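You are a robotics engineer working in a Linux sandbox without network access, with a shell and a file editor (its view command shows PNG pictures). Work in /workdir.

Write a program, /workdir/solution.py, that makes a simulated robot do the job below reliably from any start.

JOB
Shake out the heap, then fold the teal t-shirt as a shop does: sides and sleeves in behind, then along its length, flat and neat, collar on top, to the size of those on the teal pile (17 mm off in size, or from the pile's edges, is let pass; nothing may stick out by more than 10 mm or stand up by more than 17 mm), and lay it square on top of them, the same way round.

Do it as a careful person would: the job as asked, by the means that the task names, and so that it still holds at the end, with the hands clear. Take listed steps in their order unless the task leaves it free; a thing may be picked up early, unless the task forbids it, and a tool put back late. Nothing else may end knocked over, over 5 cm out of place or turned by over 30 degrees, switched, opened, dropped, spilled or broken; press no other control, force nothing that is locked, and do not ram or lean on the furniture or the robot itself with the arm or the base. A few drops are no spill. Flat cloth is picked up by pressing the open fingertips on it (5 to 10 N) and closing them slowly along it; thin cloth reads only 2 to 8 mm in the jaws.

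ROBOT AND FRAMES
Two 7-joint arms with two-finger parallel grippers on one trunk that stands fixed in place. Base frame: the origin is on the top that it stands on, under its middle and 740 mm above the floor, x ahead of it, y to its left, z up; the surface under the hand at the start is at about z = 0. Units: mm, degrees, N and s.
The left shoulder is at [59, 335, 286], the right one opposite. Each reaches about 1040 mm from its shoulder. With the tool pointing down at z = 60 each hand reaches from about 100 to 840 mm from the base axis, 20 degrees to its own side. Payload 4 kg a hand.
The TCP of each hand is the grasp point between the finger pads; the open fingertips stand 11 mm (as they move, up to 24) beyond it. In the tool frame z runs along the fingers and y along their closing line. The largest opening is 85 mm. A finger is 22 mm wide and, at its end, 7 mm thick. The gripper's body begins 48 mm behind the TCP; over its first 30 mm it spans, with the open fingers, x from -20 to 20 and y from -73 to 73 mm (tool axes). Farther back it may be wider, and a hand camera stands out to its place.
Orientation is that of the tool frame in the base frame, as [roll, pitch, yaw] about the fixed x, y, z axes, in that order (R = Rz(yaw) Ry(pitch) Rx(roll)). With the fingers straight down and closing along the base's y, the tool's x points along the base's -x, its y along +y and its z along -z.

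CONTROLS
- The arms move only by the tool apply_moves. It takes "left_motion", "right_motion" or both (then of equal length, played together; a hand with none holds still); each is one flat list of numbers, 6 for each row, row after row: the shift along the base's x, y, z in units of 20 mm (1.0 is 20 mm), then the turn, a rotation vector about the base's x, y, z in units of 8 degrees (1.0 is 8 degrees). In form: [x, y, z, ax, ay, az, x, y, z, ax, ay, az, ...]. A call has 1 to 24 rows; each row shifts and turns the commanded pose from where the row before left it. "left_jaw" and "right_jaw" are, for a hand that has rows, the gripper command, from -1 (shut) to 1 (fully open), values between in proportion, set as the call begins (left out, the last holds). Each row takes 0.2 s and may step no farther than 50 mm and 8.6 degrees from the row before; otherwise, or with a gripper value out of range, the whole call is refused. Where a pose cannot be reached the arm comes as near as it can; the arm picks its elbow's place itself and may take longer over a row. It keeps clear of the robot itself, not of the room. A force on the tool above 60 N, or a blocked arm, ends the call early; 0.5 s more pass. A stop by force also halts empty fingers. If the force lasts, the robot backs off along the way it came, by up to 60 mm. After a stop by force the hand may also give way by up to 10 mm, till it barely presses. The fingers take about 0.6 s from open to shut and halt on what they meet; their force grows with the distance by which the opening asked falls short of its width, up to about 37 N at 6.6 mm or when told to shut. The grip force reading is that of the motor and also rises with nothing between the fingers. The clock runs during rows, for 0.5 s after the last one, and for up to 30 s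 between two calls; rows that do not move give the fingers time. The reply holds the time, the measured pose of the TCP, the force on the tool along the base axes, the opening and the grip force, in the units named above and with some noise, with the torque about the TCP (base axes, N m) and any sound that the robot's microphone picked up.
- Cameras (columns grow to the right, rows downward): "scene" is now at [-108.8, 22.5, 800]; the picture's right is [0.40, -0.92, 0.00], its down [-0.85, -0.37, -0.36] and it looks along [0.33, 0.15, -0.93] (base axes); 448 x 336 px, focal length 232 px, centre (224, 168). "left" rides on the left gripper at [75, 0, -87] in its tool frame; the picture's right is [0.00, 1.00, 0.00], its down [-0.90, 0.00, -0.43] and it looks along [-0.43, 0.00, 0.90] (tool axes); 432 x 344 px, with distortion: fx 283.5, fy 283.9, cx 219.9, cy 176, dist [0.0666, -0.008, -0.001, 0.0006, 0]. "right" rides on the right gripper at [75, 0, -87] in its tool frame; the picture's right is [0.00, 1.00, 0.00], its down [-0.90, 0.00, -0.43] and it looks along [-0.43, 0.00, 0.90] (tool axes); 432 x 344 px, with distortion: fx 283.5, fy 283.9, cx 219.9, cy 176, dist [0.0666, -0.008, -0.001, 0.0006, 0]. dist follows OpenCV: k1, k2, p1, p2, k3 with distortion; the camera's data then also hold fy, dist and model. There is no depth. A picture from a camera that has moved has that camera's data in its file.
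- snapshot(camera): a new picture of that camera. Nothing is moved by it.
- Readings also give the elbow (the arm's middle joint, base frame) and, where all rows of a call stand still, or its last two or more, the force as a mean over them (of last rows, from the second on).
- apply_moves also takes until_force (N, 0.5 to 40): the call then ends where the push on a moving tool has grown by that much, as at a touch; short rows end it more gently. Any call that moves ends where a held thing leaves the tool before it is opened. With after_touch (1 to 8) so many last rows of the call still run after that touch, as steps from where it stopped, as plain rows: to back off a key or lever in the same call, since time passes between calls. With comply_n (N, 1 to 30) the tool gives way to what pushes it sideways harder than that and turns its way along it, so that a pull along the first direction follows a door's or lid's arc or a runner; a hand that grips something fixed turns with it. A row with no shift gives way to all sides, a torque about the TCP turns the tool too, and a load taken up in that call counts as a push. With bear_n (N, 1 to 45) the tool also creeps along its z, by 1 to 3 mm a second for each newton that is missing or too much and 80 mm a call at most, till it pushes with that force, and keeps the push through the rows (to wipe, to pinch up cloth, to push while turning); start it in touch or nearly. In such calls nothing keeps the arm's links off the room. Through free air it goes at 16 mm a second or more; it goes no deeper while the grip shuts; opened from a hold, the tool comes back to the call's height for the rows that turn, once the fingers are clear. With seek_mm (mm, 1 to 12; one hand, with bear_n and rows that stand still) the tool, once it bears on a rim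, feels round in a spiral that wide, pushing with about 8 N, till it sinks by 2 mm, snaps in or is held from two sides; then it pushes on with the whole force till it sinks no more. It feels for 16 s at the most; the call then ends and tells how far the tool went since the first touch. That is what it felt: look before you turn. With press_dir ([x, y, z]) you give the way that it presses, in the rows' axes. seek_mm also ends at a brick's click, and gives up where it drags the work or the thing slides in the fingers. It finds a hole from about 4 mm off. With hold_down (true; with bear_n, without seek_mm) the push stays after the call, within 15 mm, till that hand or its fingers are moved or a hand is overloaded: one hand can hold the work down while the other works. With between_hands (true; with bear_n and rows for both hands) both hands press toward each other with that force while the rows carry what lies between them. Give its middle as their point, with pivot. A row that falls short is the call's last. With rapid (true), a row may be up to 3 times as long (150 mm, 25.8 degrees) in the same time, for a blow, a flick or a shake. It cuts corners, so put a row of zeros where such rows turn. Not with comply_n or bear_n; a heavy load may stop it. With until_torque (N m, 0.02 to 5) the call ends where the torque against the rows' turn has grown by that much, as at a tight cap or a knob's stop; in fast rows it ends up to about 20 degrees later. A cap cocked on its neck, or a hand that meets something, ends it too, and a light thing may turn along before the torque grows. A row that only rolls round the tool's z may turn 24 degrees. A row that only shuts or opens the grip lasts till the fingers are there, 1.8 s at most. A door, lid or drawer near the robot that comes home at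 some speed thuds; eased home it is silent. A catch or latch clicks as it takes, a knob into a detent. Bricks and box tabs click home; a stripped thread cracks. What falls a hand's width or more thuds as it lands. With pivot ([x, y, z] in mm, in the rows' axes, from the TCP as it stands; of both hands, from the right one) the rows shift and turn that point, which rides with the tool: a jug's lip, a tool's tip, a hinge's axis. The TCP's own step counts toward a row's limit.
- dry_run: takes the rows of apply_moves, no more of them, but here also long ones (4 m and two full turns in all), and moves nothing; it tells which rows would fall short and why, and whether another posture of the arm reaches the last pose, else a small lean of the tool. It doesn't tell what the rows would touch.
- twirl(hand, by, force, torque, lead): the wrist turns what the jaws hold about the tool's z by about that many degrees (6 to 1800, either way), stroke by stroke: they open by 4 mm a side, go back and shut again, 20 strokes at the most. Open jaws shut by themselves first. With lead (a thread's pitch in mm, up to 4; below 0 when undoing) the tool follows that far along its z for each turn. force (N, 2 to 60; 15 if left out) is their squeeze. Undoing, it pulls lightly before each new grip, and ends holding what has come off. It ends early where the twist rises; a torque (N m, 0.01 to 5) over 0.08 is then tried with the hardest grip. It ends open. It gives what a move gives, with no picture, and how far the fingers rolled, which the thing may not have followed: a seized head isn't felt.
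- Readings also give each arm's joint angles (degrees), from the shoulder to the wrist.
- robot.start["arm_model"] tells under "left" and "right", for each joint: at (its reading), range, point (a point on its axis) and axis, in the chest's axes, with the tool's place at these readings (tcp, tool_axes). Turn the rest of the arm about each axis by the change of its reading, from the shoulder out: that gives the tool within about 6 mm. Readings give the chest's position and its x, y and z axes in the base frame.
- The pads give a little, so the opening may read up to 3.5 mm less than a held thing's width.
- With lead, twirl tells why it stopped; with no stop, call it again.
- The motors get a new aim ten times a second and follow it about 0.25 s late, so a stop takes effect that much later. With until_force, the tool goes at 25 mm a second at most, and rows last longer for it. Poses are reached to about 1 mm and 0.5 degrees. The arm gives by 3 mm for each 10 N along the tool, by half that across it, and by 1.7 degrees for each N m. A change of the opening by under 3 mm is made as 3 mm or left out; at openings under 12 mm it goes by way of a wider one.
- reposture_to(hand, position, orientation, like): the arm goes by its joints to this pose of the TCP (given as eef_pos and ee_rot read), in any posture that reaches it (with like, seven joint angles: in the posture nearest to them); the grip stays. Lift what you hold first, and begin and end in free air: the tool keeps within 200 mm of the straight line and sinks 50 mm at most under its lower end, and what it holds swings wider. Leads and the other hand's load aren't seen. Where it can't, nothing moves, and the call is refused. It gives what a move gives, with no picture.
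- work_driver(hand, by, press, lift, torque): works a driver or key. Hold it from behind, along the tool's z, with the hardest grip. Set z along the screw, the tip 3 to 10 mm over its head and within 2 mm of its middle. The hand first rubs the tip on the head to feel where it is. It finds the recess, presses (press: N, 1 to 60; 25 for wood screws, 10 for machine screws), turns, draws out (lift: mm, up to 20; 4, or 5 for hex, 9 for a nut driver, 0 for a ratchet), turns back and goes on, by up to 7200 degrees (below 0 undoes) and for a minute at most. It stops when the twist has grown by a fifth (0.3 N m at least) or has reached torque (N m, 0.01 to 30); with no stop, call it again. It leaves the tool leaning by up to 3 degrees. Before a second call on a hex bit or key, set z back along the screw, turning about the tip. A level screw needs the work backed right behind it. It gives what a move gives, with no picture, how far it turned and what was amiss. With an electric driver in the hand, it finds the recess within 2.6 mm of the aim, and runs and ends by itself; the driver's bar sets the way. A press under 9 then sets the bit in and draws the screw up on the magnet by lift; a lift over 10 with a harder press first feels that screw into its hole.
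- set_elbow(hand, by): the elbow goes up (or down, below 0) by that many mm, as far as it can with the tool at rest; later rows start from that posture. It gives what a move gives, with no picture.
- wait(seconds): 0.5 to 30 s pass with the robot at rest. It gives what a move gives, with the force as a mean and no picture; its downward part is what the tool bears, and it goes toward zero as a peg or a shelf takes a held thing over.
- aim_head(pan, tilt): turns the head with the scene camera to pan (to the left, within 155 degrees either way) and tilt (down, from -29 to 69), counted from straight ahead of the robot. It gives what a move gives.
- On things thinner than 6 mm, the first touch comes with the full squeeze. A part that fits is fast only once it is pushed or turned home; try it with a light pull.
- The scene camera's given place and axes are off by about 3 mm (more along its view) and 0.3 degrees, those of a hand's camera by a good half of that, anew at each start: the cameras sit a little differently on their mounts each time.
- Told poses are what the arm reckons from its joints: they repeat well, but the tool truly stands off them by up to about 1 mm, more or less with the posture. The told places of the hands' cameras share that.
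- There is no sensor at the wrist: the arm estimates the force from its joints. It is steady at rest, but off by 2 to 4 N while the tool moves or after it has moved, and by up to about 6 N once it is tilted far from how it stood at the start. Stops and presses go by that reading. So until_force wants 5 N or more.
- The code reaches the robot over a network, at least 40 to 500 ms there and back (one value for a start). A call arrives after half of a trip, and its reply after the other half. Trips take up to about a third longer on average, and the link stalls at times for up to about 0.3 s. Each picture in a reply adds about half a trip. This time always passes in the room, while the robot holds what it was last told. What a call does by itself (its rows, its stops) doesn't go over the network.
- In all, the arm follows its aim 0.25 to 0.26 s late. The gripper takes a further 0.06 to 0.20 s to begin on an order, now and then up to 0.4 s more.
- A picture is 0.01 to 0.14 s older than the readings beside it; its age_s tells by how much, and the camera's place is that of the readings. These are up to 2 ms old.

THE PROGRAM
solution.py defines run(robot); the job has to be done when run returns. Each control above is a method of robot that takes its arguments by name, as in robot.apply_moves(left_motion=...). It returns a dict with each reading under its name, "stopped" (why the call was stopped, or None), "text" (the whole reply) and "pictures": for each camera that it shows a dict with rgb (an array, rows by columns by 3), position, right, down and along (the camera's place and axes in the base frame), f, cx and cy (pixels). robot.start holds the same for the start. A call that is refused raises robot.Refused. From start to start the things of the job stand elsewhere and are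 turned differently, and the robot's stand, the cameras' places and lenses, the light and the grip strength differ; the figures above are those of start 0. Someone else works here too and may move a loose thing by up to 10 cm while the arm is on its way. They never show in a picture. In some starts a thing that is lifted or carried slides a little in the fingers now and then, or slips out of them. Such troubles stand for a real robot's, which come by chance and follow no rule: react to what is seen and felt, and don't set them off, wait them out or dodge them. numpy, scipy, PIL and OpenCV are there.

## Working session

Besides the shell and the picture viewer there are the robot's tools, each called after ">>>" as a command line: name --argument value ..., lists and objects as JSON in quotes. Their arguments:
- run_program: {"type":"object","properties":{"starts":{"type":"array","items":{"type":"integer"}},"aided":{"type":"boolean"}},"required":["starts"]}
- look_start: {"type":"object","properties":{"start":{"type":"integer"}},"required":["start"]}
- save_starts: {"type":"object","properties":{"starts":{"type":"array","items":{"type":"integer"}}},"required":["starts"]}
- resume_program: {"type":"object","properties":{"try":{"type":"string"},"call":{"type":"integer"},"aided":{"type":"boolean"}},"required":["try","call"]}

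Start 0 reads:
time: 0.0
left_eef_pos: [406.9, 214.1, 305.3]
left_ee_rot: [179.9, 0.2, 180.0]
left_force: [0.0, 0.0, 0.0]
left_moment: [0.0, 0.0, 0.0]
left_grip_width: 85.2
left_grasp_force: 0.2
left_joint angles: [-14.4, 11.9, -39.8, 96.5, 8.0, 74.2, 153.0]
left_elbow: [138.0, 357.1, 698.0]
right_eef_pos: [446.8, -109.4, 300.1]
right_ee_rot: [-180.0, 0.0, -180.0]
right_force: [0.0, 0.0, 0.0]
right_moment: [0.0, 0.0, 0.0]
right_grip_width: 85.2
right_grasp_force: 0.1
right_joint angles: [7.6, 22.7, -32.7, 83.2, 12.3, 77.7, 139.1]
right_elbow: [219.1, -314.8, 675.0]
chest position: [-0.1, -0.0, 285.8]
chest axes: [[1.0, -0.0004, 0.0], [0.0004, 1.0, 0.0], [0.0, 0.0, 1.0]]
head pan, tilt: [23.7, 68.8]
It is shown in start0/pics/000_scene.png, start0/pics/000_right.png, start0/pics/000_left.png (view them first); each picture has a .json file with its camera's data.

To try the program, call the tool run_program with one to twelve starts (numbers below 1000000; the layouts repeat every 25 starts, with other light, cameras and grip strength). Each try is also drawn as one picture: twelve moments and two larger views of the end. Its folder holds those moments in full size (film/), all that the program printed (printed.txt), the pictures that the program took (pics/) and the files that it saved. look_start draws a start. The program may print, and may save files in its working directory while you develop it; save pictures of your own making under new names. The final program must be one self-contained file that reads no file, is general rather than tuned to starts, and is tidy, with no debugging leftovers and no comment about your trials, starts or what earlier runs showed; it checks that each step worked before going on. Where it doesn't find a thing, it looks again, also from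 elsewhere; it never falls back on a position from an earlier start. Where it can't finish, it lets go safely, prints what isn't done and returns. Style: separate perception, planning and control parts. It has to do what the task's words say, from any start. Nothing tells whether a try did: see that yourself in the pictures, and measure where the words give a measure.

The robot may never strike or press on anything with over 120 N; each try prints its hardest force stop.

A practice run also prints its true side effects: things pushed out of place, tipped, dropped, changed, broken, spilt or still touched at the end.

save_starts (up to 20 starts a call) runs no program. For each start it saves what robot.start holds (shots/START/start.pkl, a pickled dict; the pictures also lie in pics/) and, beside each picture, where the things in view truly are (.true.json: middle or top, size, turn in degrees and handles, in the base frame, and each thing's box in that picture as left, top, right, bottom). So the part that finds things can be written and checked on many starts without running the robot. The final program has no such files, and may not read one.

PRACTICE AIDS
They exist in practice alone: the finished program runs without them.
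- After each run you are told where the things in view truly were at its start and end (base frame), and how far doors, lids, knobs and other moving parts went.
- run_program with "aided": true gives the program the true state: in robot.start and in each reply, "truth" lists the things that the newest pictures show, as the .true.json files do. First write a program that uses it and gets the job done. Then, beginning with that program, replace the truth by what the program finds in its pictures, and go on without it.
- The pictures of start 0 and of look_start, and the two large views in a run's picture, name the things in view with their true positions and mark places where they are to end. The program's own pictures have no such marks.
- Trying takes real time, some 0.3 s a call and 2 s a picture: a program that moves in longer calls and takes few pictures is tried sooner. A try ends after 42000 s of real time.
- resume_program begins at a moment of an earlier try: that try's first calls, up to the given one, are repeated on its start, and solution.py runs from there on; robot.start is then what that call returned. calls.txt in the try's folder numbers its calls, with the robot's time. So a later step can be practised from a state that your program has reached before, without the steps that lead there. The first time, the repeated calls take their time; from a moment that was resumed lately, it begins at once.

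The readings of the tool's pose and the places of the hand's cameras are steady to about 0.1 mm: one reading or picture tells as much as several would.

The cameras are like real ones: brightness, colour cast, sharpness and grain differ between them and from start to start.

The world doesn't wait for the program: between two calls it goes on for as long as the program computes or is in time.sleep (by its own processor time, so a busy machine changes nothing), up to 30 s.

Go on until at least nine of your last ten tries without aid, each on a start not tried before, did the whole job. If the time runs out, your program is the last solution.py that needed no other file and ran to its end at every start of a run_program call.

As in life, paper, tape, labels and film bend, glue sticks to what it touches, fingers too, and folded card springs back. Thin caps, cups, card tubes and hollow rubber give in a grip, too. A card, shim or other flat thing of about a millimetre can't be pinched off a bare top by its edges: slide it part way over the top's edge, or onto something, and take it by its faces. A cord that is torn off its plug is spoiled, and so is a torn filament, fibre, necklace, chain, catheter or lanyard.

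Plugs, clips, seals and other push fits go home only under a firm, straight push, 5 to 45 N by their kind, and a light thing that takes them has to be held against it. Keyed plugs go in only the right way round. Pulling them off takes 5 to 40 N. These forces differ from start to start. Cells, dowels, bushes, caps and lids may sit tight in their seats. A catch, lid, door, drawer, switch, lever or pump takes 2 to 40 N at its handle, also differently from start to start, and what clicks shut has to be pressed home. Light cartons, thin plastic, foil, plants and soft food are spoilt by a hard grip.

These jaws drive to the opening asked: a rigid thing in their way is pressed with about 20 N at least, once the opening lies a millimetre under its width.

```bash
cd /workdir; ls -laR . | head -50; cat start0/pics/*.json; nproc; free -g; python3 -c "import cv2,scipy,numpy;print(cv2.__version__,scipy.__version__,numpy.__version__)"; pip list 2>/dev/null
```

```text
.:
total 16
drwxr-xr-x  4 agent agent 4096 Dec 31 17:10 .
drwxr-xr-x 22 root  root  4096 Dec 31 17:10 ..
drwxr-xr-x  2 agent agent 4096 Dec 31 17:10 pics
drwxr-xr-x  3 agent agent 4096 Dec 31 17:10 start0

./pics:
total 8
drwxr-xr-x 2 agent agent 4096 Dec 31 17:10 .
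drwxr-xr-x 4 agent agent 4096 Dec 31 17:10 ..

./start0:
total 12
drwxr-xr-x 3 agent agent 4096 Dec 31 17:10 .
drwxr-xr-x 4 agent agent 4096 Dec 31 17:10 ..
drwxr-xr-x 2 agent agent 4096 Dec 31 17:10 pics

./start0/pics:
total 576
drwxr-xr-x 2 agent agent   4096 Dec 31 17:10 .
drwxr-xr-x 3 agent agent   4096 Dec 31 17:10 ..
-rw-r--r-- 1 agent agent    267 Jan  1  1970 000_left.json
-rw-r--r-- 1 agent agent 162121 Jan  1  1970 000_left.png
-rw-r--r-- 1 agent agent    270 Jan  1  1970 000_right.json
-rw-r--r-- 1 agent agent 166650 Jan  1  1970 000_right.png
-rw-r--r-- 1 agent agent    194 Jan  1  1970 000_scene.json
-rw-r--r-- 1 agent agent 234462 Jan  1  1970 000_scene.png
{"position": [330.9, 213.5, 391.5], "right": [0.002, 1.0, 0.0031], "down": [0.9005, -0.0031, 0.4348], "along": [0.4348, 0.002, -0.9005], "f": 283.5, "cx": 219.9, "cy": 176.0, "fy": 283.9, "dist": [0.0666, -0.008, -0.001, 0.0006, 0], "model": "radial", "age_s": 0.052}{"position": [371.7, -109.6, 387.2], "right": [0.0031, 1.0, 0.0018], "down": [0.9022, -0.0036, 0.4313], "along": [0.4313, 0.0003, -0.9023], "f": 283.5, "cx": 219.9, "cy": 176.0, "fy": 283.9, "dist": [0.0666, -0.008, -0.001, 0.0006, 0], "model": "radial", "age_s": 0.022}{"position": [-108.8, 22.5, 800.0], "right": [0.4017, -0.9158, 0.0], "down": [-0.8535, -0.3744, -0.3624], "along": [0.3318, 0.1455, -0.932], "f": 231.7, "cx": 224.0, "cy": 168.0, "age_s": 0.038}2
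               total        used        free      shared  buff/cache   available
Mem:               3           0           3           0           0           3
Swap:              0           0           0
4.12.0 1.16.1 2.3.5
```

View /workdir/start0/pics/000_scene.png

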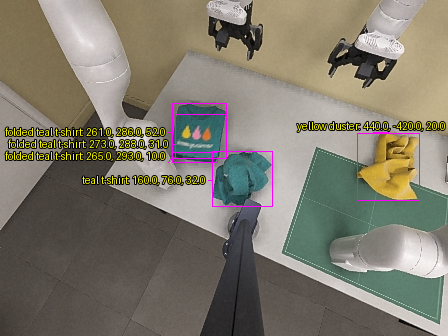

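View /workdir/start0/pics/000_right.png

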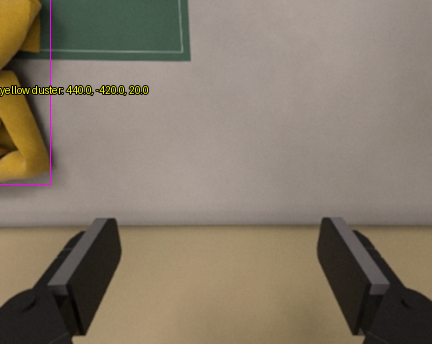

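View /workdir/start0/pics/000_left.png

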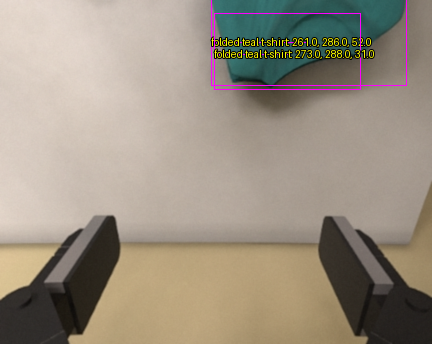

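>>> save_starts --starts '[0,1,2,3,4,5,6,7,8,9,10,11,12,13,14]'

```text
shots/0: start.pkl, pics/000_scene.true.json, pics/000_right.true.json, pics/000_left.true.json
shots/1: start.pkl, pics/000_scene.true.json, pics/000_right.true.json, pics/000_left.true.json
shots/2: start.pkl, pics/000_scene.true.json, pics/000_right.true.json, pics/000_left.true.json
shots/3: start.pkl, pics/000_scene.true.json, pics/000_right.true.json, pics/000_left.true.json
shots/4: start.pkl, pics/000_scene.true.json, pics/000_right.true.json, pics/000_left.true.json
shots/5: start.pkl, pics/000_scene.true.json, pics/000_right.true.json, pics/000_left.true.json
shots/6: start.pkl, pics/000_scene.true.json, pics/000_right.true.json, pics/000_left.true.json
shots/7: start.pkl, pics/000_scene.true.json, pics/000_right.true.json, pics/000_left.true.json
shots/8: start.pkl, pics/000_scene.true.json, pics/000_right.true.json, pics/000_left.true.json
shots/9: start.pkl, pics/000_scene.true.json, pics/000_right.true.json, pics/000_left.true.json
shots/10: start.pkl, pics/000_scene.true.json, pics/000_right.true.json, pics/000_left.true.json
shots/11: start.pkl, pics/000_scene.true.json, pics/000_right.true.json, pics/000_left.true.json
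shots/12: start.pkl, pics/000_scene.true.json, pics/000_right.true.json, pics/000_left.true.json
shots/13: start.pkl, pics/000_scene.true.json, pics/000_right.true.json, pics/000_left.true.json
shots/14: start.pkl, pics/000_scene.true.json, pics/000_right.true.json, pics/000_left.true.json
```

>>> look_start --start 1

```text
time: 0.0
left_eef_pos: [429.2, 505.3, 271.0]
left_ee_rot: [-180.0, 0.1, -179.9]
left_force: [0.0, 0.0, 0.0]
left_moment: [0.0, 0.0, 0.0]
left_grip_width: 85.1
left_grasp_force: 0.0
left_joint angles: [2.5, 17.3, 37.4, 95.8, -11.1, 70.5, -142.7]
left_elbow: [189.0, 330.9, 686.1]
right_eef_pos: [375.8, 17.0, 353.2]
right_ee_rot: [179.9, 0.0, -180.0]
right_force: [0.0, 0.0, 0.0]
right_moment: [0.0, 0.0, 0.0]
right_grip_width: 85.1
right_grasp_force: 0.0
right_joint angles: [49.9, 21.5, 3.8, 71.2, -1.4, 87.3, 133.7]
right_elbow: [164.1, -215.0, 677.2]
chest position: [-0.1, 0.1, 285.9]
chest axes: [[1.0, 0.0, 0.0], [0.0, 1.0, 0.0], [0.0, 0.0, 1.0]]
head pan, tilt: [15.1, 64.4]
pictures: runs/002_start1/pics/000_scene.png, runs/002_start1/pics/000_right.png, runs/002_start1/pics/000_left.png
```

```bash
cd /workdir; cat shots/0/pics/000_scene.true.json; echo; python3 -c "
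import pickle
d=pickle.load(open('shots/0/start.pkl','rb'))
for k,v in d.items():
    if k=='pictures':
        for c,p in v.items(): print(c,{a:(b if a!='rgb' else b.shape) for a,b in p.items()})
    else: print(k,repr(v))
"
python3 -c "
from PIL import Image
ims=[Image.open(f'shots/{i}/pics/000_scene.png') for i in range(15)]
W=Image.new('RGB',(448*4,336*4))
for i,m in enumerate(ims): W.paste(m,(448*(i%4),336*(i//4)))
W.save('/tmp/m.png')
"
```

```text
{"time_s": 0.0, "things": [{"name": "teal t-shirt", "centre": [160.0, 76.0, 32.0], "corners": [[251.0, -13.0, 8.0], [269.0, 75.0, 2.0], [55.0, 138.0, 3.0], [47.0, 81.0, 4.0]], "top_z": 111.0, "own_corners": [[89.0, 40.0, 1.0], [152.0, 76.0, 1.0], [245.0, 5.0, 1.0], [79.0, 124.0, 1.0]], "lies_open": 0.21, "neck": [246.0, 88.0, 5.0], "box": [212, 151, 272, 206]}, {"name": "folded teal t-shirt", "centre": [261.0, 286.0, 52.0], "size": [189.0, 229.0, 21.0], "yaw": -73.0, "tilt": 0, "foot_top_z": [42.0, 62.0], "box": [172, 103, 226, 158]}, {"name": "folded teal t-shirt", "centre": [273.0, 288.0, 31.0], "size": [189.0, 229.0, 21.0], "yaw": -72.0, "tilt": 0, "foot_top_z": [18.0, 43.0], "box": [175, 114, 226, 158]}, {"name": "folded teal t-shirt", "centre": [265.0, 293.0, 10.0], "size": [189.0, 229.0, 21.0], "yaw": -75.0, "tilt": 0, "foot_top_z": [-2.0, 22.0], "box": [172, 152, 217, 162]}, {"name": "yellow duster", "centre": [440.0, -420.0, 20.0], "corners": [[341.0, -525.0, 2.0], [578.0, -475.0, 17.0], [544.0, -356.0, 8.0], [330.0, -315.0, 10.0]], "top_z": 67.0, "own_corners": [[502.0, -412.0, 1.0], [578.0, -475.0, 17.0], [341.0, -525.0, 2.0], [389.0, -329.0, 1.0]], "lies_open": 0.27, "box": [357, 133, 419, 200]}]}
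stopped None
text 'time: 0.0\nleft_eef_pos: [406.9, 214.1, 305.3]\nleft_ee_rot: [179.9, 0.2, 180.0]\nleft_force: [0.0, 0.0, 0.0]\nleft_moment: [0.0, 0.0, 0.0]\nleft_grip_width: 85.2\nleft_grasp_force: 0.2\nleft_joint angles: [-14.4, 11.9, -39.8, 96.5, 8.0, 74.2, 153.0]\nleft_elbow: [138.0, 357.1, 698.0]\nright_eef_pos: [446.8, -109.4, 300.1]\nright_ee_rot: [-180.0, 0.0, -180.0]\nright_force: [0.0, 0.0, 0.0]\nright_moment: [0.0, 0.0, 0.0]\nright_grip_width: 85.2\nright_grasp_force: 0.1\nright_joint angles: [7.6, 22.7, -32.7, 83.2, 12.3, 77.7, 139.1]\nright_elbow: [219.1, -314.8, 675.0]\nchest position: [-0.1, -0.0, 285.8]\nchest axes: [[1.0, -0.0004, 0.0], [0.0004, 1.0, 0.0], [0.0, 0.0, 1.0]]\nhead pan, tilt: [23.7, 68.8]'
time 0.0
left_eef_pos [406.9, 214.1, 305.3]
left_ee_rot [179.9, 0.2, 180.0]
left_force [0.0, 0.0, 0.0]
left_moment [0.0, 0.0, 0.0]
left_grip_width 85.2
left_grasp_force 0.2
left_joint angles [-14.4, 11.9, -39.8, 96.5, 8.0, 74.2, 153.0]
left_elbow [138.0, 357.1, 698.0]
right_eef_pos [446.8, -109.4, 300.1]
right_ee_rot [-180.0, 0.0, -180.0]
right_force [0.0, 0.0, 0.0]
right_moment [0.0, 0.0, 0.0]
right_grip_width 85.2
right_grasp_force 0.1
right_joint angles [7.6, 22.7, -32.7, 83.2, 12.3, 77.7, 139.1]
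right_elbow [219.1, -314.8, 675.0]
chest position [-0.1, -0.0, 285.8]
chest axes [[1.0, -0.0004, 0.0], [0.0004, 1.0, 0.0], [0.0, 0.0, 1.0]]
head pan, tilt [23.7, 68.8]
scene {'position': array([-108.8,   22.5,  800. ]), 'right': array([ 0.4017, -0.9158,  0.    ]), 'down': array([-0.8535, -0.3744, -0.3624]), 'along': array([ 0.3318,  0.1455, -0.932 ]), 'f': 231.7, 'cx': 224.0, 'cy': 168.0, 'age_s': 0.038, 'rgb': (336, 448, 3)}
right {'position': array([ 371.7, -109.6,  387.2]), 'right': array([0.0031, 1.    , 0.0018]), 'down': array([ 0.9022, -0.0036,  0.4313]), 'along': array([ 4.313e-01,  3.000e-04, -9.023e-01]), 'f': 283.5, 'cx': 219.9, 'cy': 176.0, 'fy': 283.9, 'dist': array([ 0.0666, -0.008 , -0.001 ,  0.0006,  0.    ]), 'model': 'radial', 'age_s': 0.022, 'rgb': (344, 432, 3)}
left {'position': array([330.9, 213.5, 391.5]), 'right': array([0.002 , 1.    , 0.0031]), 'down': array([ 0.9005, -0.0031,  0.4348]), 'along': array([ 0.4348,  0.002 , -0.9005]), 'f': 283.5, 'cx': 219.9, 'cy': 176.0, 'fy': 283.9, 'dist': array([ 0.0666, -0.008 , -0.001 ,  0.0006,  0.    ]), 'model': 'radial', 'age_s': 0.052, 'rgb': (344, 432, 3)}
arm_model {'left': {'at': [-14.37, 11.88, -39.8, 96.53, 8.03, 74.24, 152.95], 'range': [[-175.0, 175.0], [-126.0, 126.0], [-175.0, 175.0], [2.0, 145.0], [-175.0, 175.0], [-117.0, 117.0], [-175.0, 175.0]], 'point': [[60.0, 330.0, -128.3], [58.7, 335.2, 0.0], [99.0, 352.1, 205.9], [138.3, 357.1, 412.6], [314.7, 260.4, 357.5], [405.5, 214.0, 329.1], [406.2, 214.1, 161.6]], 'axis': [[0.0, 0.0, -1.0], [-0.2482, 0.9687, 0.0], [0.1994, 0.0511, 0.9786], [0.4161, 0.8997, -0.1317], [0.8588, -0.4364, -0.2684], [0.4538, 0.8911, 0.0029], [0.0043, 0.0011, -1.0]], 'slides': [False, False, False, False, False, False, False], 'tcp': [406.8, 214.2, 19.6], 'tool_axes': [[-1.0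, -0.001, -0.0043], [-0.001, 1.0, 0.0011], [0.0043, 0.0011, -1.0]]}, 'right': {'at': [7.57, 22.71, -32.71, 83.2, 12.33, 77.66, 139.1], 'range': [[-175.0, 175.0], [-126.0, 126.0], [-175.0, 175.0], [2.0, 145.0], [-175.0, 175.0], [-117.0, 117.0], [-175.0, 175.0]], 'point': [[60.0, -330.0, -128.3], [60.7, -335.3, 0.0], [142.0, -330.9, 194.1], [218.7, -315.3, 389.5], [368.8, -177.2, 346.4], [446.9, -109.3, 323.8], [446.9, -109.1, 156.4]], 'axis': [[0.0, 0.0, 1.0], [-0.1318, 0.9913, 0.0], [-0.3826, -0.0509, -0.9225], [-0.605, 0.7684, 0.2086], [-0.7386, -0.6395, 0.2132], [-0.6545, 0.756, 0.0], [-0.0003, -0.0003, 1.0]], 'slides': [False, False, False, False, False, False, False], 'tcp': [446.9, -109.1, 14.3], 'tool_axes': [[-1.0, 0.0002, -0.0003], [0.0002, 1.0, 0.0003], [0.0003, 0.0003, -1.0]]}}
```

View /tmp/m.png

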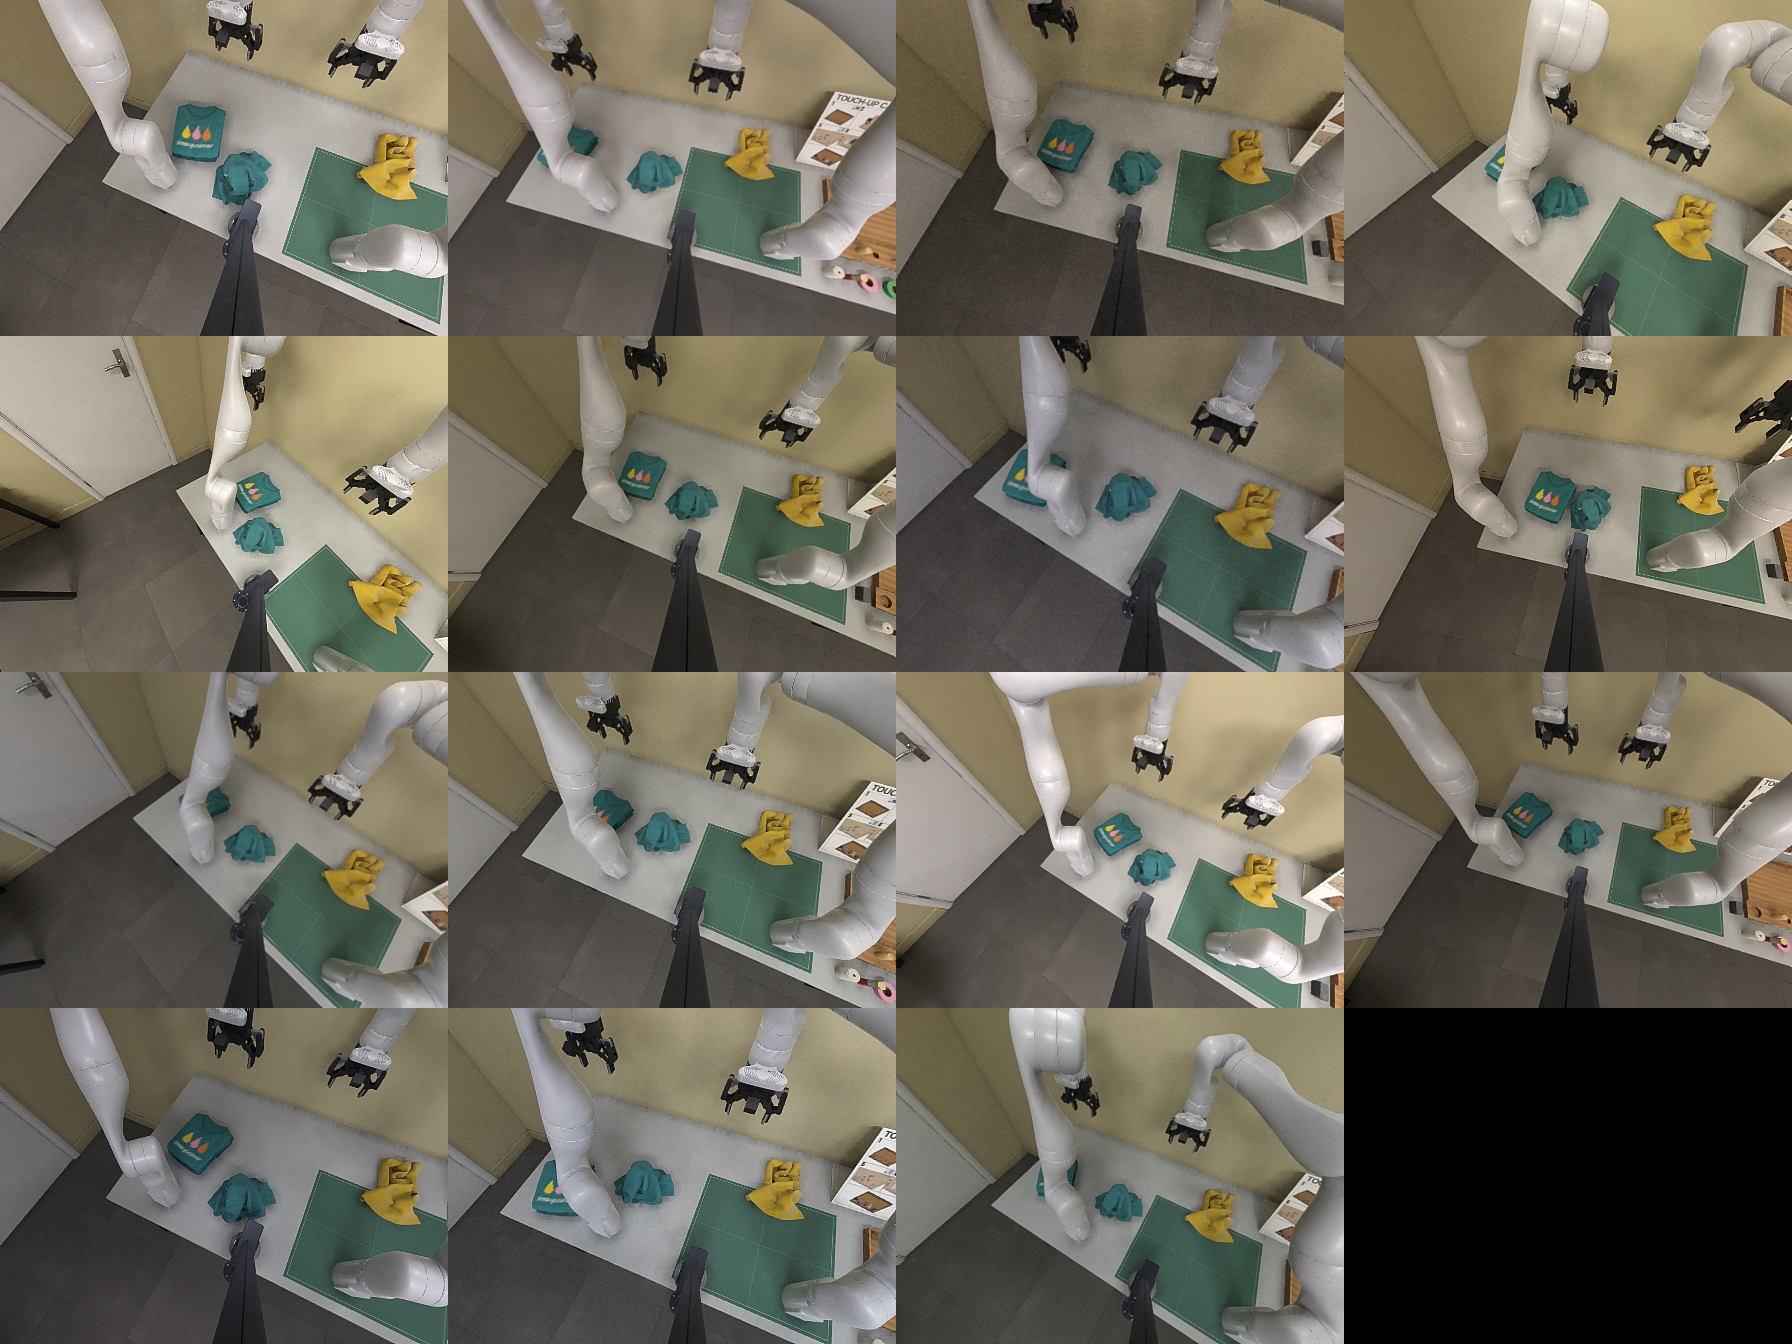

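```bash
cd /workdir; python3 -c "
import json,pickle,numpy as np
for i in range(15):
    t=json.load(open(f'shots/{i}/pics/000_scene.true.json'))
    d=pickle.load(open(f'shots/{i}/start.pkl','rb'))
    print('---',i,d['left_eef_pos'],d['right_eef_pos'],d['head pan, tilt'],d['pictures']['scene']['position'],d['pictures']['scene']['f'])
    for th in t['things']:
        print('   ',{k:v for k,v in th.items() if k not in('box',) and not (th['name']=='yellow duster' and k in('own_corners','corners'))})
"
mkdir -p dev; cat > dev/geo.py <<'E'
import numpy as np, cv2
def project(p,P):
    P=np.asarray(P,float); d=P-np.asarray(p['position'])
    z=d@np.asarray(p['along']); x=d@np.asarray(p['right'])/z; y=d@np.asarray(p['down'])/z
    if 'dist' in p:
        k1,k2,p1,p2,k3=p['dist']; r2=x*x+y*y; r2=np.minimum(r2,4); g=1+k1*r2+k2*r2**2+k3*r2**3
        x,y=x*g+2*p1*x*y+p2*(r2+2*x*x), y*g+p1*(r2+2*y*y)+2*p2*x*y
    u=p['f']*x+p['cx']; v=p.get('fy',p['f'])*y+p['cy']
    u=np.where(z>1,u,-1e4); v=np.where(z>1,v,-1e4)
    return np.stack([u,v],-1)
def top(p,x0=-150,x1=750,y0=-800,y1=700,s=2.,z=0,grid=True):
    xs=np.arange(x1,x0,-s); ys=np.arange(y1,y0,-s)
    X,Y=np.meshgrid(xs,ys,indexing='ij')
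    uv=project(p,np.stack([X,Y,np.full_like(X,z)],-1)).astype(np.float32)
    im=cv2.remap(np.ascontiguousarray(p['rgb']),uv[...,0]-0.5,uv[...,1]-0.5,cv2.INTER_CUBIC)
    if grid:
        for x in range(int(np.ceil(x0/100))*100,x1,100):
            for y in range(int(np.ceil(y0/100))*100,y1,100):
                cv2.circle(im,(int((y1-y)/s),int((x1-x)/s)),1 if x or y else 4,(255,0,0),-1)
    return im
E
python3 -c "
import sys;sys.path.insert(0,'dev')
from geo import *
import pickle
from PIL import Image
W=Image.new('RGB',(500*3,300*5))
for i in range(15):
    d=pickle.load(open(f'shots/{i}/start.pkl','rb'))
    W.paste(Image.fromarray(top(d['pictures']['scene'],s=3.)),(500*(i%3),300*(i//3)))
W.save('/tmp/m.png')
"
```

```text
--- 0 [406.9, 214.1, 305.3] [446.8, -109.4, 300.1] [23.7, 68.8] [-108.8   22.5  800. ] 231.7
    {'name': 'teal t-shirt', 'centre': [160.0, 76.0, 32.0], 'corners': [[251.0, -13.0, 8.0], [269.0, 75.0, 2.0], [55.0, 138.0, 3.0], [47.0, 81.0, 4.0]], 'top_z': 111.0, 'own_corners': [[89.0, 40.0, 1.0], [152.0, 76.0, 1.0], [245.0, 5.0, 1.0], [79.0, 124.0, 1.0]], 'lies_open': 0.21, 'neck': [246.0, 88.0, 5.0]}
    {'name': 'folded teal t-shirt', 'centre': [261.0, 286.0, 52.0], 'size': [189.0, 229.0, 21.0], 'yaw': -73.0, 'tilt': 0, 'foot_top_z': [42.0, 62.0]}
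    {'name': 'folded teal t-shirt', 'centre': [273.0, 288.0, 31.0], 'size': [189.0, 229.0, 21.0], 'yaw': -72.0, 'tilt': 0, 'foot_top_z': [18.0, 43.0]}
    {'name': 'folded teal t-shirt', 'centre': [265.0, 293.0, 10.0], 'size': [189.0, 229.0, 21.0], 'yaw': -75.0, 'tilt': 0, 'foot_top_z': [-2.0, 22.0]}
    {'name': 'yellow duster', 'centre': [440.0, -420.0, 20.0], 'top_z': 67.0, 'lies_open': 0.27}
--- 1 [429.2, 505.3, 271.0] [375.8, 17.0, 353.2] [15.1, 64.4] [-100.8   16.   804.4] 200.9
    {'name': 'teal t-shirt', 'centre': [221.0, 181.0, 32.0], 'corners': [[254.0, 58.0, 8.0], [314.0, 125.0, 2.0], [163.0, 288.0, 3.0], [127.0, 243.0, 4.0]], 'top_z': 111.0, 'own_corners': [[142.0, 186.0, 1.0], [215.0, 185.0, 1.0], [258.0, 77.0, 1.0], [176.0, 264.0, 1.0]], 'lies_open': 0.21, 'neck': [302.0, 148.0, 5.0]}
    {'name': 'folded teal t-shirt', 'centre': [231.0, 576.0, 52.0], 'size': [189.0, 229.0, 21.0], 'yaw': -97.0, 'tilt': 0, 'foot_top_z': [42.0, 62.0]}
    {'name': 'folded teal t-shirt', 'centre': [240.0, 569.0, 31.0], 'size': [189.0, 229.0, 21.0], 'yaw': -95.0, 'tilt': 0, 'foot_top_z': [18.0, 43.0]}
    {'name': 'folded teal t-shirt', 'centre': [235.0, 573.0, 10.0], 'size': [189.0, 229.0, 21.0], 'yaw': -98.0, 'tilt': 0, 'foot_top_z': [-2.0, 22.0]}
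    {'name': 'yellow duster', 'centre': [440.0, -220.0, 20.0], 'top_z': 67.0, 'lies_open': 0.27}
--- 2 [502.7, 374.5, 350.0] [371.4, -58.8, 327.7] [14.2, 66.2] [-102.6   14.6  802.5] 205.1
    {'name': 'teal t-shirt', 'centre': [233.0, 33.0, 32.0], 'corners': [[294.0, -78.0, 8.0], [337.0, 1.0, 2.0], [151.0, 124.0, 3.0], [127.0, 72.0, 4.0]], 'top_z': 111.0, 'own_corners': [[155.0, 20.0, 1.0], [226.0, 36.0, 1.0], [293.0, -59.0, 1.0], [170.0, 104.0, 1.0]], 'lies_open': 0.21, 'neck': [319.0, 20.0, 5.0]}
    {'name': 'folded teal t-shirt', 'centre': [278.0, 344.0, 52.0], 'size': [189.0, 229.0, 21.0], 'yaw': -95.0, 'tilt': 0, 'foot_top_z': [42.0, 62.0]}
    {'name': 'folded teal t-shirt', 'centre': [289.0, 338.0, 31.0], 'size': [189.0, 229.0, 21.0], 'yaw': -94.0, 'tilt': 0, 'foot_top_z': [18.0, 43.0]}
    {'name': 'folded teal t-shirt', 'centre': [283.0, 342.0, 10.0], 'size': [189.0, 229.0, 21.0], 'yaw': -97.0, 'tilt': 0, 'foot_top_z': [-2.0, 22.0]}
--- 3 [409.3, 424.8, 273.7] [375.9, 17.9, 331.3] [33.8, 53.7] [-99.   41.  817.1] 214.4
    {'name': 'teal t-shirt', 'centre': [235.0, 314.0, 32.0], 'corners': [[284.0, 197.0, 8.0], [335.0, 271.0, 2.0], [163.0, 413.0, 3.0], [133.0, 364.0, 4.0]], 'top_z': 111.0, 'own_corners': [[156.0, 309.0, 1.0], [228.0, 318.0, 1.0], [285.0, 216.0, 1.0], [179.0, 391.0, 1.0]], 'lies_open': 0.2, 'neck': [319.0, 292.0, 5.0]}
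    {'name': 'folded teal t-shirt', 'centre': [267.0, 587.0, 52.0], 'size': [189.0, 229.0, 21.0], 'yaw': -86.0, 'tilt': 0, 'foot_top_z': [42.0, 62.0]}
    {'name': 'folded teal t-shirt', 'centre': [280.0, 590.0, 31.0], 'size': [189.0, 229.0, 21.0], 'yaw': -84.0, 'tilt': 0, 'foot_top_z': [18.0, 43.0]}
    {'name': 'folded teal t-shirt', 'centre': [273.0, 593.0, 10.0], 'size': [189.0, 229.0, 21.0], 'yaw': -87.0, 'tilt': 0, 'foot_top_z': [-2.0, 22.0]}
    {'name': 'yellow duster', 'centre': [440.0, -170.0, 20.0], 'top_z': 67.0, 'lies_open': 0.27}
--- 4 [414.3, 627.7, 331.6] [375.6, 26.6, 338.5] [55.4, 62.0] [-123.5   53.   807. ] 170.7
    {'name': 'teal t-shirt', 'centre': [151.0, 168.0, 32.0], 'corners': [[221.0, 62.0, 8.0], [257.0, 144.0, 2.0], [62.0, 251.0, 3.0], [42.0, 197.0, 4.0]], 'top_z': 111.0, 'own_corners': [[74.0, 147.0, 1.0], [144.0, 170.0, 1.0], [219.0, 81.0, 1.0], [82.0, 232.0, 1.0]], 'lies_open': 0.21, 'neck': [238.0, 162.0, 5.0]}
    {'name': 'folded teal t-shirt', 'centre': [293.0, 353.0, 52.0], 'size': [189.0, 229.0, 21.0], 'yaw': -99.0, 'tilt': 0, 'foot_top_z': [42.0, 62.0]}
    {'name': 'folded teal t-shirt', 'centre': [303.0, 344.0, 31.0], 'size': [189.0, 229.0, 21.0], 'yaw': -98.0, 'tilt': 0, 'foot_top_z': [18.0, 43.0]}
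    {'name': 'folded teal t-shirt', 'centre': [297.0, 349.0, 10.0], 'size': [189.0, 229.0, 21.0], 'yaw': -101.0, 'tilt': 0, 'foot_top_z': [-2.0, 22.0]}
--- 5 [476.0, 356.2, 336.3] [435.9, -143.8, 279.5] [22.0, 68.8] [-108.1   21.   800. ] 184.9
    {'name': 'teal t-shirt', 'centre': [219.0, 62.0, 32.0], 'corners': [[245.0, -63.0, 8.0], [308.0, 0.0, 2.0], [166.0, 172.0, 3.0], [128.0, 129.0, 4.0]], 'top_z': 111.0, 'own_corners': [[140.0, 71.0, 1.0], [213.0, 66.0, 1.0], [250.0, -44.0, 1.0], [178.0, 147.0, 1.0]], 'lies_open': 0.21, 'neck': [297.0, 24.0, 5.0]}
    {'name': 'folded teal t-shirt', 'centre': [255.0, 320.0, 52.0], 'size': [189.0, 229.0, 21.0], 'yaw': -85.0, 'tilt': 0, 'foot_top_z': [42.0, 62.0]}
    {'name': 'folded teal t-shirt', 'centre': [268.0, 323.0, 31.0], 'size': [189.0, 229.0, 21.0], 'yaw': -84.0, 'tilt': 0, 'foot_top_z': [18.0, 43.0]}
    {'name': 'yellow duster', 'centre': [440.0, -420.0, 20.0], 'top_z': 67.0, 'lies_open': 0.27}
    {'name': 'folded teal t-shirt', 'centre': [261.0, 326.0, 10.0], 'size': [189.0, 229.0, 21.0], 'yaw': -87.0, 'tilt': 0, 'foot_top_z': [-2.0, 22.0]}
--- 6 [475.9, 573.4, 279.9] [375.0, 29.5, 316.6] [31.0, 65.1] [-108.1   31.3  803.8] 230.9
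    {'name': 'teal t-shirt', 'centre': [243.0, 221.0, 32.0], 'corners': [[324.0, 122.0, 8.0], [351.0, 207.0, 2.0], [146.0, 295.0, 3.0], [132.0, 239.0, 4.0]], 'top_z': 111.0, 'own_corners': [[169.0, 193.0, 1.0], [236.0, 222.0, 1.0], [319.0, 141.0, 1.0], [168.0, 278.0, 1.0]], 'lies_open': 0.21, 'neck': [330.0, 223.0, 5.0]}
    {'name': 'yellow duster', 'centre': [440.0, -220.0, 20.0], 'top_z': 67.0, 'lies_open': 0.27}
    {'name': 'folded teal t-shirt', 'centre': [135.0, 564.0, 52.0], 'size': [189.0, 229.0, 21.0], 'yaw': -75.0, 'tilt': 0, 'foot_top_z': [42.0, 62.0]}
    {'name': 'folded teal t-shirt', 'centre': [147.0, 567.0, 31.0], 'size': [189.0, 229.0, 21.0], 'yaw': -73.0, 'tilt': 0, 'foot_top_z': [18.0, 43.0]}
    {'name': 'folded teal t-shirt', 'centre': [140.0, 572.0, 10.0], 'size': [189.0, 229.0, 21.0], 'yaw': -76.0, 'tilt': 0, 'foot_top_z': [-2.0, 22.0]}
--- 7 [456.1, 58.7, 369.2] [436.8, -458.5, 360.0] [12.3, 67.0] [-103.2   12.4  801.7] 182.9
    {'name': 'teal t-shirt', 'centre': [219.0, -14.0, 32.0], 'corners': [[310.0, -103.0, 8.0], [328.0, -15.0, 2.0], [114.0, 48.0, 3.0], [106.0, -9.0, 4.0]], 'top_z': 111.0, 'own_corners': [[148.0, -50.0, 1.0], [211.0, -14.0, 1.0], [304.0, -85.0, 1.0], [138.0, 34.0, 1.0]], 'lies_open': 0.2, 'neck': [305.0, -2.0, 5.0]}
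    {'name': 'yellow duster', 'centre': [440.0, -520.0, 20.0], 'top_z': 67.0, 'lies_open': 0.27}
    {'name': 'folded teal t-shirt', 'centre': [237.0, 169.0, 52.0], 'size': [189.0, 229.0, 21.0], 'yaw': -101.0, 'tilt': 0, 'foot_top_z': [42.0, 62.0]}
    {'name': 'folded teal t-shirt', 'centre': [246.0, 158.0, 31.0], 'size': [189.0, 229.0, 21.0], 'yaw': -100.0, 'tilt': 0, 'foot_top_z': [18.0, 43.0]}
    {'name': 'folded teal t-shirt', 'centre': [241.0, 166.0, 10.0], 'size': [189.0, 229.0, 21.0], 'yaw': -103.0, 'tilt': 0, 'foot_top_z': [-2.0, 22.0]}
--- 8 [446.8, 469.1, 290.0] [373.3, 53.4, 295.5] [43.1, 63.7] [-114.5   42.5  805.2] 189.1
    {'name': 'teal t-shirt', 'centre': [228.0, 207.0, 32.0], 'corners': [[269.0, 87.0, 8.0], [324.0, 158.0, 2.0], [162.0, 310.0, 3.0], [129.0, 263.0, 4.0]], 'top_z': 111.0, 'own_corners': [[148.0, 207.0, 1.0], [221.0, 211.0, 1.0], [272.0, 106.0, 1.0], [177.0, 287.0, 1.0]], 'lies_open': 0.21, 'neck': [310.0, 180.0, 5.0]}
    {'name': 'folded teal t-shirt', 'centre': [249.0, 518.0, 52.0], 'size': [189.0, 229.0, 21.0], 'yaw': -103.0, 'tilt': 0, 'foot_top_z': [42.0, 62.0]}
    {'name': 'folded teal t-shirt', 'centre': [258.0, 507.0, 31.0], 'size': [189.0, 229.0, 21.0], 'yaw': -101.0, 'tilt': 0, 'foot_top_z': [18.0, 43.0]}
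    {'name': 'folded teal t-shirt', 'centre': [253.0, 516.0, 10.0], 'size': [189.0, 229.0, 21.0], 'yaw': -104.0, 'tilt': 0, 'foot_top_z': [-2.0, 22.0]}
    {'name': 'yellow duster', 'centre': [440.0, -220.0, 20.0], 'top_z': 67.0, 'lies_open': 0.27}
--- 9 [420.9, 464.7, 296.3] [374.8, 34.5, 300.6] [22.2, 64.2] [-102.9   23.4  804.7] 206.0
    {'name': 'teal t-shirt', 'centre': [259.0, 223.0, 32.0], 'corners': [[271.0, 96.0, 8.0], [341.0, 152.0, 2.0], [218.0, 338.0, 3.0], [176.0, 300.0, 4.0]], 'top_z': 111.0, 'own_corners': [[181.0, 241.0, 1.0], [253.0, 228.0, 1.0], [278.0, 114.0, 1.0], [228.0, 312.0, 1.0]], 'lies_open': 0.2, 'neck': [333.0, 177.0, 5.0]}
    {'name': 'folded teal t-shirt', 'centre': [241.0, 493.0, 52.0], 'size': [189.0, 229.0, 21.0], 'yaw': -102.0, 'tilt': 0, 'foot_top_z': [42.0, 62.0]}
    {'name': 'folded teal t-shirt', 'centre': [250.0, 483.0, 31.0], 'size': [189.0, 229.0, 21.0], 'yaw': -101.0, 'tilt': 0, 'foot_top_z': [18.0, 43.0]}
    {'name': 'folded teal t-shirt', 'centre': [245.0, 491.0, 10.0], 'size': [189.0, 229.0, 21.0], 'yaw': -104.0, 'tilt': 0, 'foot_top_z': [-2.0, 22.0]}
    {'name': 'yellow duster', 'centre': [440.0, -220.0, 20.0], 'top_z': 67.0, 'lies_open': 0.27}
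--- 10 [412.2, 205.3, 363.4] [432.2, -157.4, 292.3] [30.7, 61.3] [-103.9   33.3  808. ] 169.0
    {'name': 'teal t-shirt', 'centre': [221.0, 47.0, 32.0], 'corners': [[290.0, -60.0, 8.0], [327.0, 22.0, 2.0], [133.0, 131.0, 3.0], [112.0, 77.0, 4.0]], 'top_z': 111.0, 'own_corners': [[144.0, 27.0, 1.0], [214.0, 49.0, 1.0], [288.0, -41.0, 1.0], [153.0, 112.0, 1.0]], 'lies_open': 0.21, 'neck': [308.0, 40.0, 5.0]}
    {'name': 'folded teal t-shirt', 'centre': [294.0, 278.0, 52.0], 'size': [189.0, 229.0, 21.0], 'yaw': -114.0, 'tilt': 0, 'foot_top_z': [42.0, 62.0]}
    {'name': 'folded teal t-shirt', 'centre': [301.0, 274.0, 31.0], 'size': [189.0, 229.0, 21.0], 'yaw': -113.0, 'tilt': 0, 'foot_top_z': [18.0, 43.0]}
    {'name': 'yellow duster', 'centre': [440.0, -420.0, 20.0], 'top_z': 67.0, 'lies_open': 0.27}
    {'name': 'folded teal t-shirt', 'centre': [297.0, 283.0, 10.0], 'size': [189.0, 229.0, 21.0], 'yaw': -116.0, 'tilt': 0, 'foot_top_z': [-2.0, 22.0]}
--- 11 [413.3, 201.0, 350.9] [451.6, -85.9, 327.6] [16.3, 67.4] [-104.6   16.3  801.3] 169.0
    {'name': 'teal t-shirt', 'centre': [245.0, 50.0, 32.0], 'corners': [[300.0, -65.0, 8.0], [347.0, 12.0, 2.0], [169.0, 145.0, 3.0], [142.0, 95.0, 4.0]], 'top_z': 111.0, 'own_corners': [[167.0, 41.0, 1.0], [239.0, 53.0, 1.0], [300.0, -45.0, 1.0], [186.0, 124.0, 1.0]], 'lies_open': 0.2, 'neck': [331.0, 32.0, 5.0]}
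    {'name': 'folded teal t-shirt', 'centre': [286.0, 342.0, 52.0], 'size': [189.0, 229.0, 21.0], 'yaw': -112.0, 'tilt': 0, 'foot_top_z': [42.0, 62.0]}
    {'name': 'folded teal t-shirt', 'centre': [293.0, 336.0, 31.0], 'size': [189.0, 229.0, 21.0], 'yaw': -110.0, 'tilt': 0, 'foot_top_z': [18.0, 43.0]}
    {'name': 'folded teal t-shirt', 'centre': [289.0, 346.0, 10.0], 'size': [189.0, 229.0, 21.0], 'yaw': -113.0, 'tilt': 0, 'foot_top_z': [-2.0, 22.0]}
--- 12 [397.1, 231.7, 360.5] [536.4, -87.3, 263.4] [25.7, 66.5] [-107.    25.5  802.2] 229.4
    {'name': 'teal t-shirt', 'centre': [154.0, 80.0, 32.0], 'corners': [[193.0, -41.0, 8.0], [249.0, 29.0, 2.0], [90.0, 184.0, 3.0], [56.0, 138.0, 4.0]], 'top_z': 111.0, 'own_corners': [[74.0, 81.0, 1.0], [147.0, 84.0, 1.0], [196.0, -22.0, 1.0], [105.0, 161.0, 1.0]], 'lies_open': 0.21, 'neck': [236.0, 51.0, 5.0]}
    {'name': 'folded teal t-shirt', 'centre': [291.0, 313.0, 52.0], 'size': [189.0, 229.0, 21.0], 'yaw': -103.0, 'tilt': 0, 'foot_top_z': [42.0, 62.0]}
    {'name': 'folded teal t-shirt', 'centre': [300.0, 302.0, 31.0], 'size': [189.0, 229.0, 21.0], 'yaw': -102.0, 'tilt': 0, 'foot_top_z': [18.0, 43.0]}
    {'name': 'folded teal t-shirt', 'centre': [295.0, 311.0, 10.0], 'size': [189.0, 229.0, 21.0], 'yaw': -104.0, 'tilt': 0, 'foot_top_z': [-2.0, 22.0]}
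    {'name': 'yellow duster', 'centre': [440.0, -420.0, 20.0], 'top_z': 67.0, 'lies_open': 0.27}
--- 13 [414.3, 470.9, 363.4] [376.3, 2.6, 369.0] [21.5, 60.0] [-98.   24.4 809.3] 228.6
    {'name': 'teal t-shirt', 'centre': [246.0, 279.0, 32.0], 'corners': [[249.0, 151.0, 8.0], [323.0, 202.0, 2.0], [215.0, 397.0, 3.0], [169.0, 362.0, 4.0]], 'top_z': 111.0, 'own_corners': [[170.0, 302.0, 1.0], [241.0, 284.0, 1.0], [258.0, 169.0, 1.0], [222.0, 370.0, 1.0]], 'lies_open': 0.21, 'neck': [317.0, 227.0, 5.0]}
    {'name': 'yellow duster', 'centre': [440.0, -220.0, 20.0], 'top_z': 67.0, 'lies_open': 0.27}
    {'name': 'folded teal t-shirt', 'centre': [125.0, 548.0, 52.0], 'size': [189.0, 229.0, 21.0], 'yaw': -71.0, 'tilt': 0, 'foot_top_z': [42.0, 62.0]}
--- 14 [407.4, 493.3, 344.5] [453.0, 78.3, 312.6] [29.5, 54.5] [-96.8  35.8 816.1] 185.9
    {'name': 'teal t-shirt', 'centre': [254.0, 244.0, 32.0], 'corners': [[249.0, 117.0, 8.0], [326.0, 164.0, 2.0], [229.0, 364.0, 3.0], [182.0, 332.0, 4.0]], 'top_z': 111.0, 'own_corners': [[179.0, 272.0, 1.0], [249.0, 250.0, 1.0], [259.0, 134.0, 1.0], [235.0, 337.0, 1.0]], 'lies_open': 0.21, 'neck': [321.0, 189.0, 5.0]}
    {'name': 'folded teal t-shirt', 'centre': [229.0, 592.0, 52.0], 'size': [189.0, 229.0, 21.0], 'yaw': -59.0, 'tilt': 0, 'foot_top_z': [42.0, 62.0]}
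    {'name': 'folded teal t-shirt', 'centre': [238.0, 591.0, 31.0], 'size': [189.0, 229.0, 21.0], 'yaw': -58.0, 'tilt': 0, 'foot_top_z': [18.0, 43.0]}
    {'name': 'yellow duster', 'centre': [440.0, -170.0, 20.0], 'top_z': 67.0, 'lies_open': 0.27}
    {'name': 'folded teal t-shirt', 'centre': [231.0, 592.0, 10.0], 'size': [189.0, 229.0, 21.0], 'yaw': -61.0, 'tilt': 0, 'foot_top_z': [-2.0, 22.0]}
```

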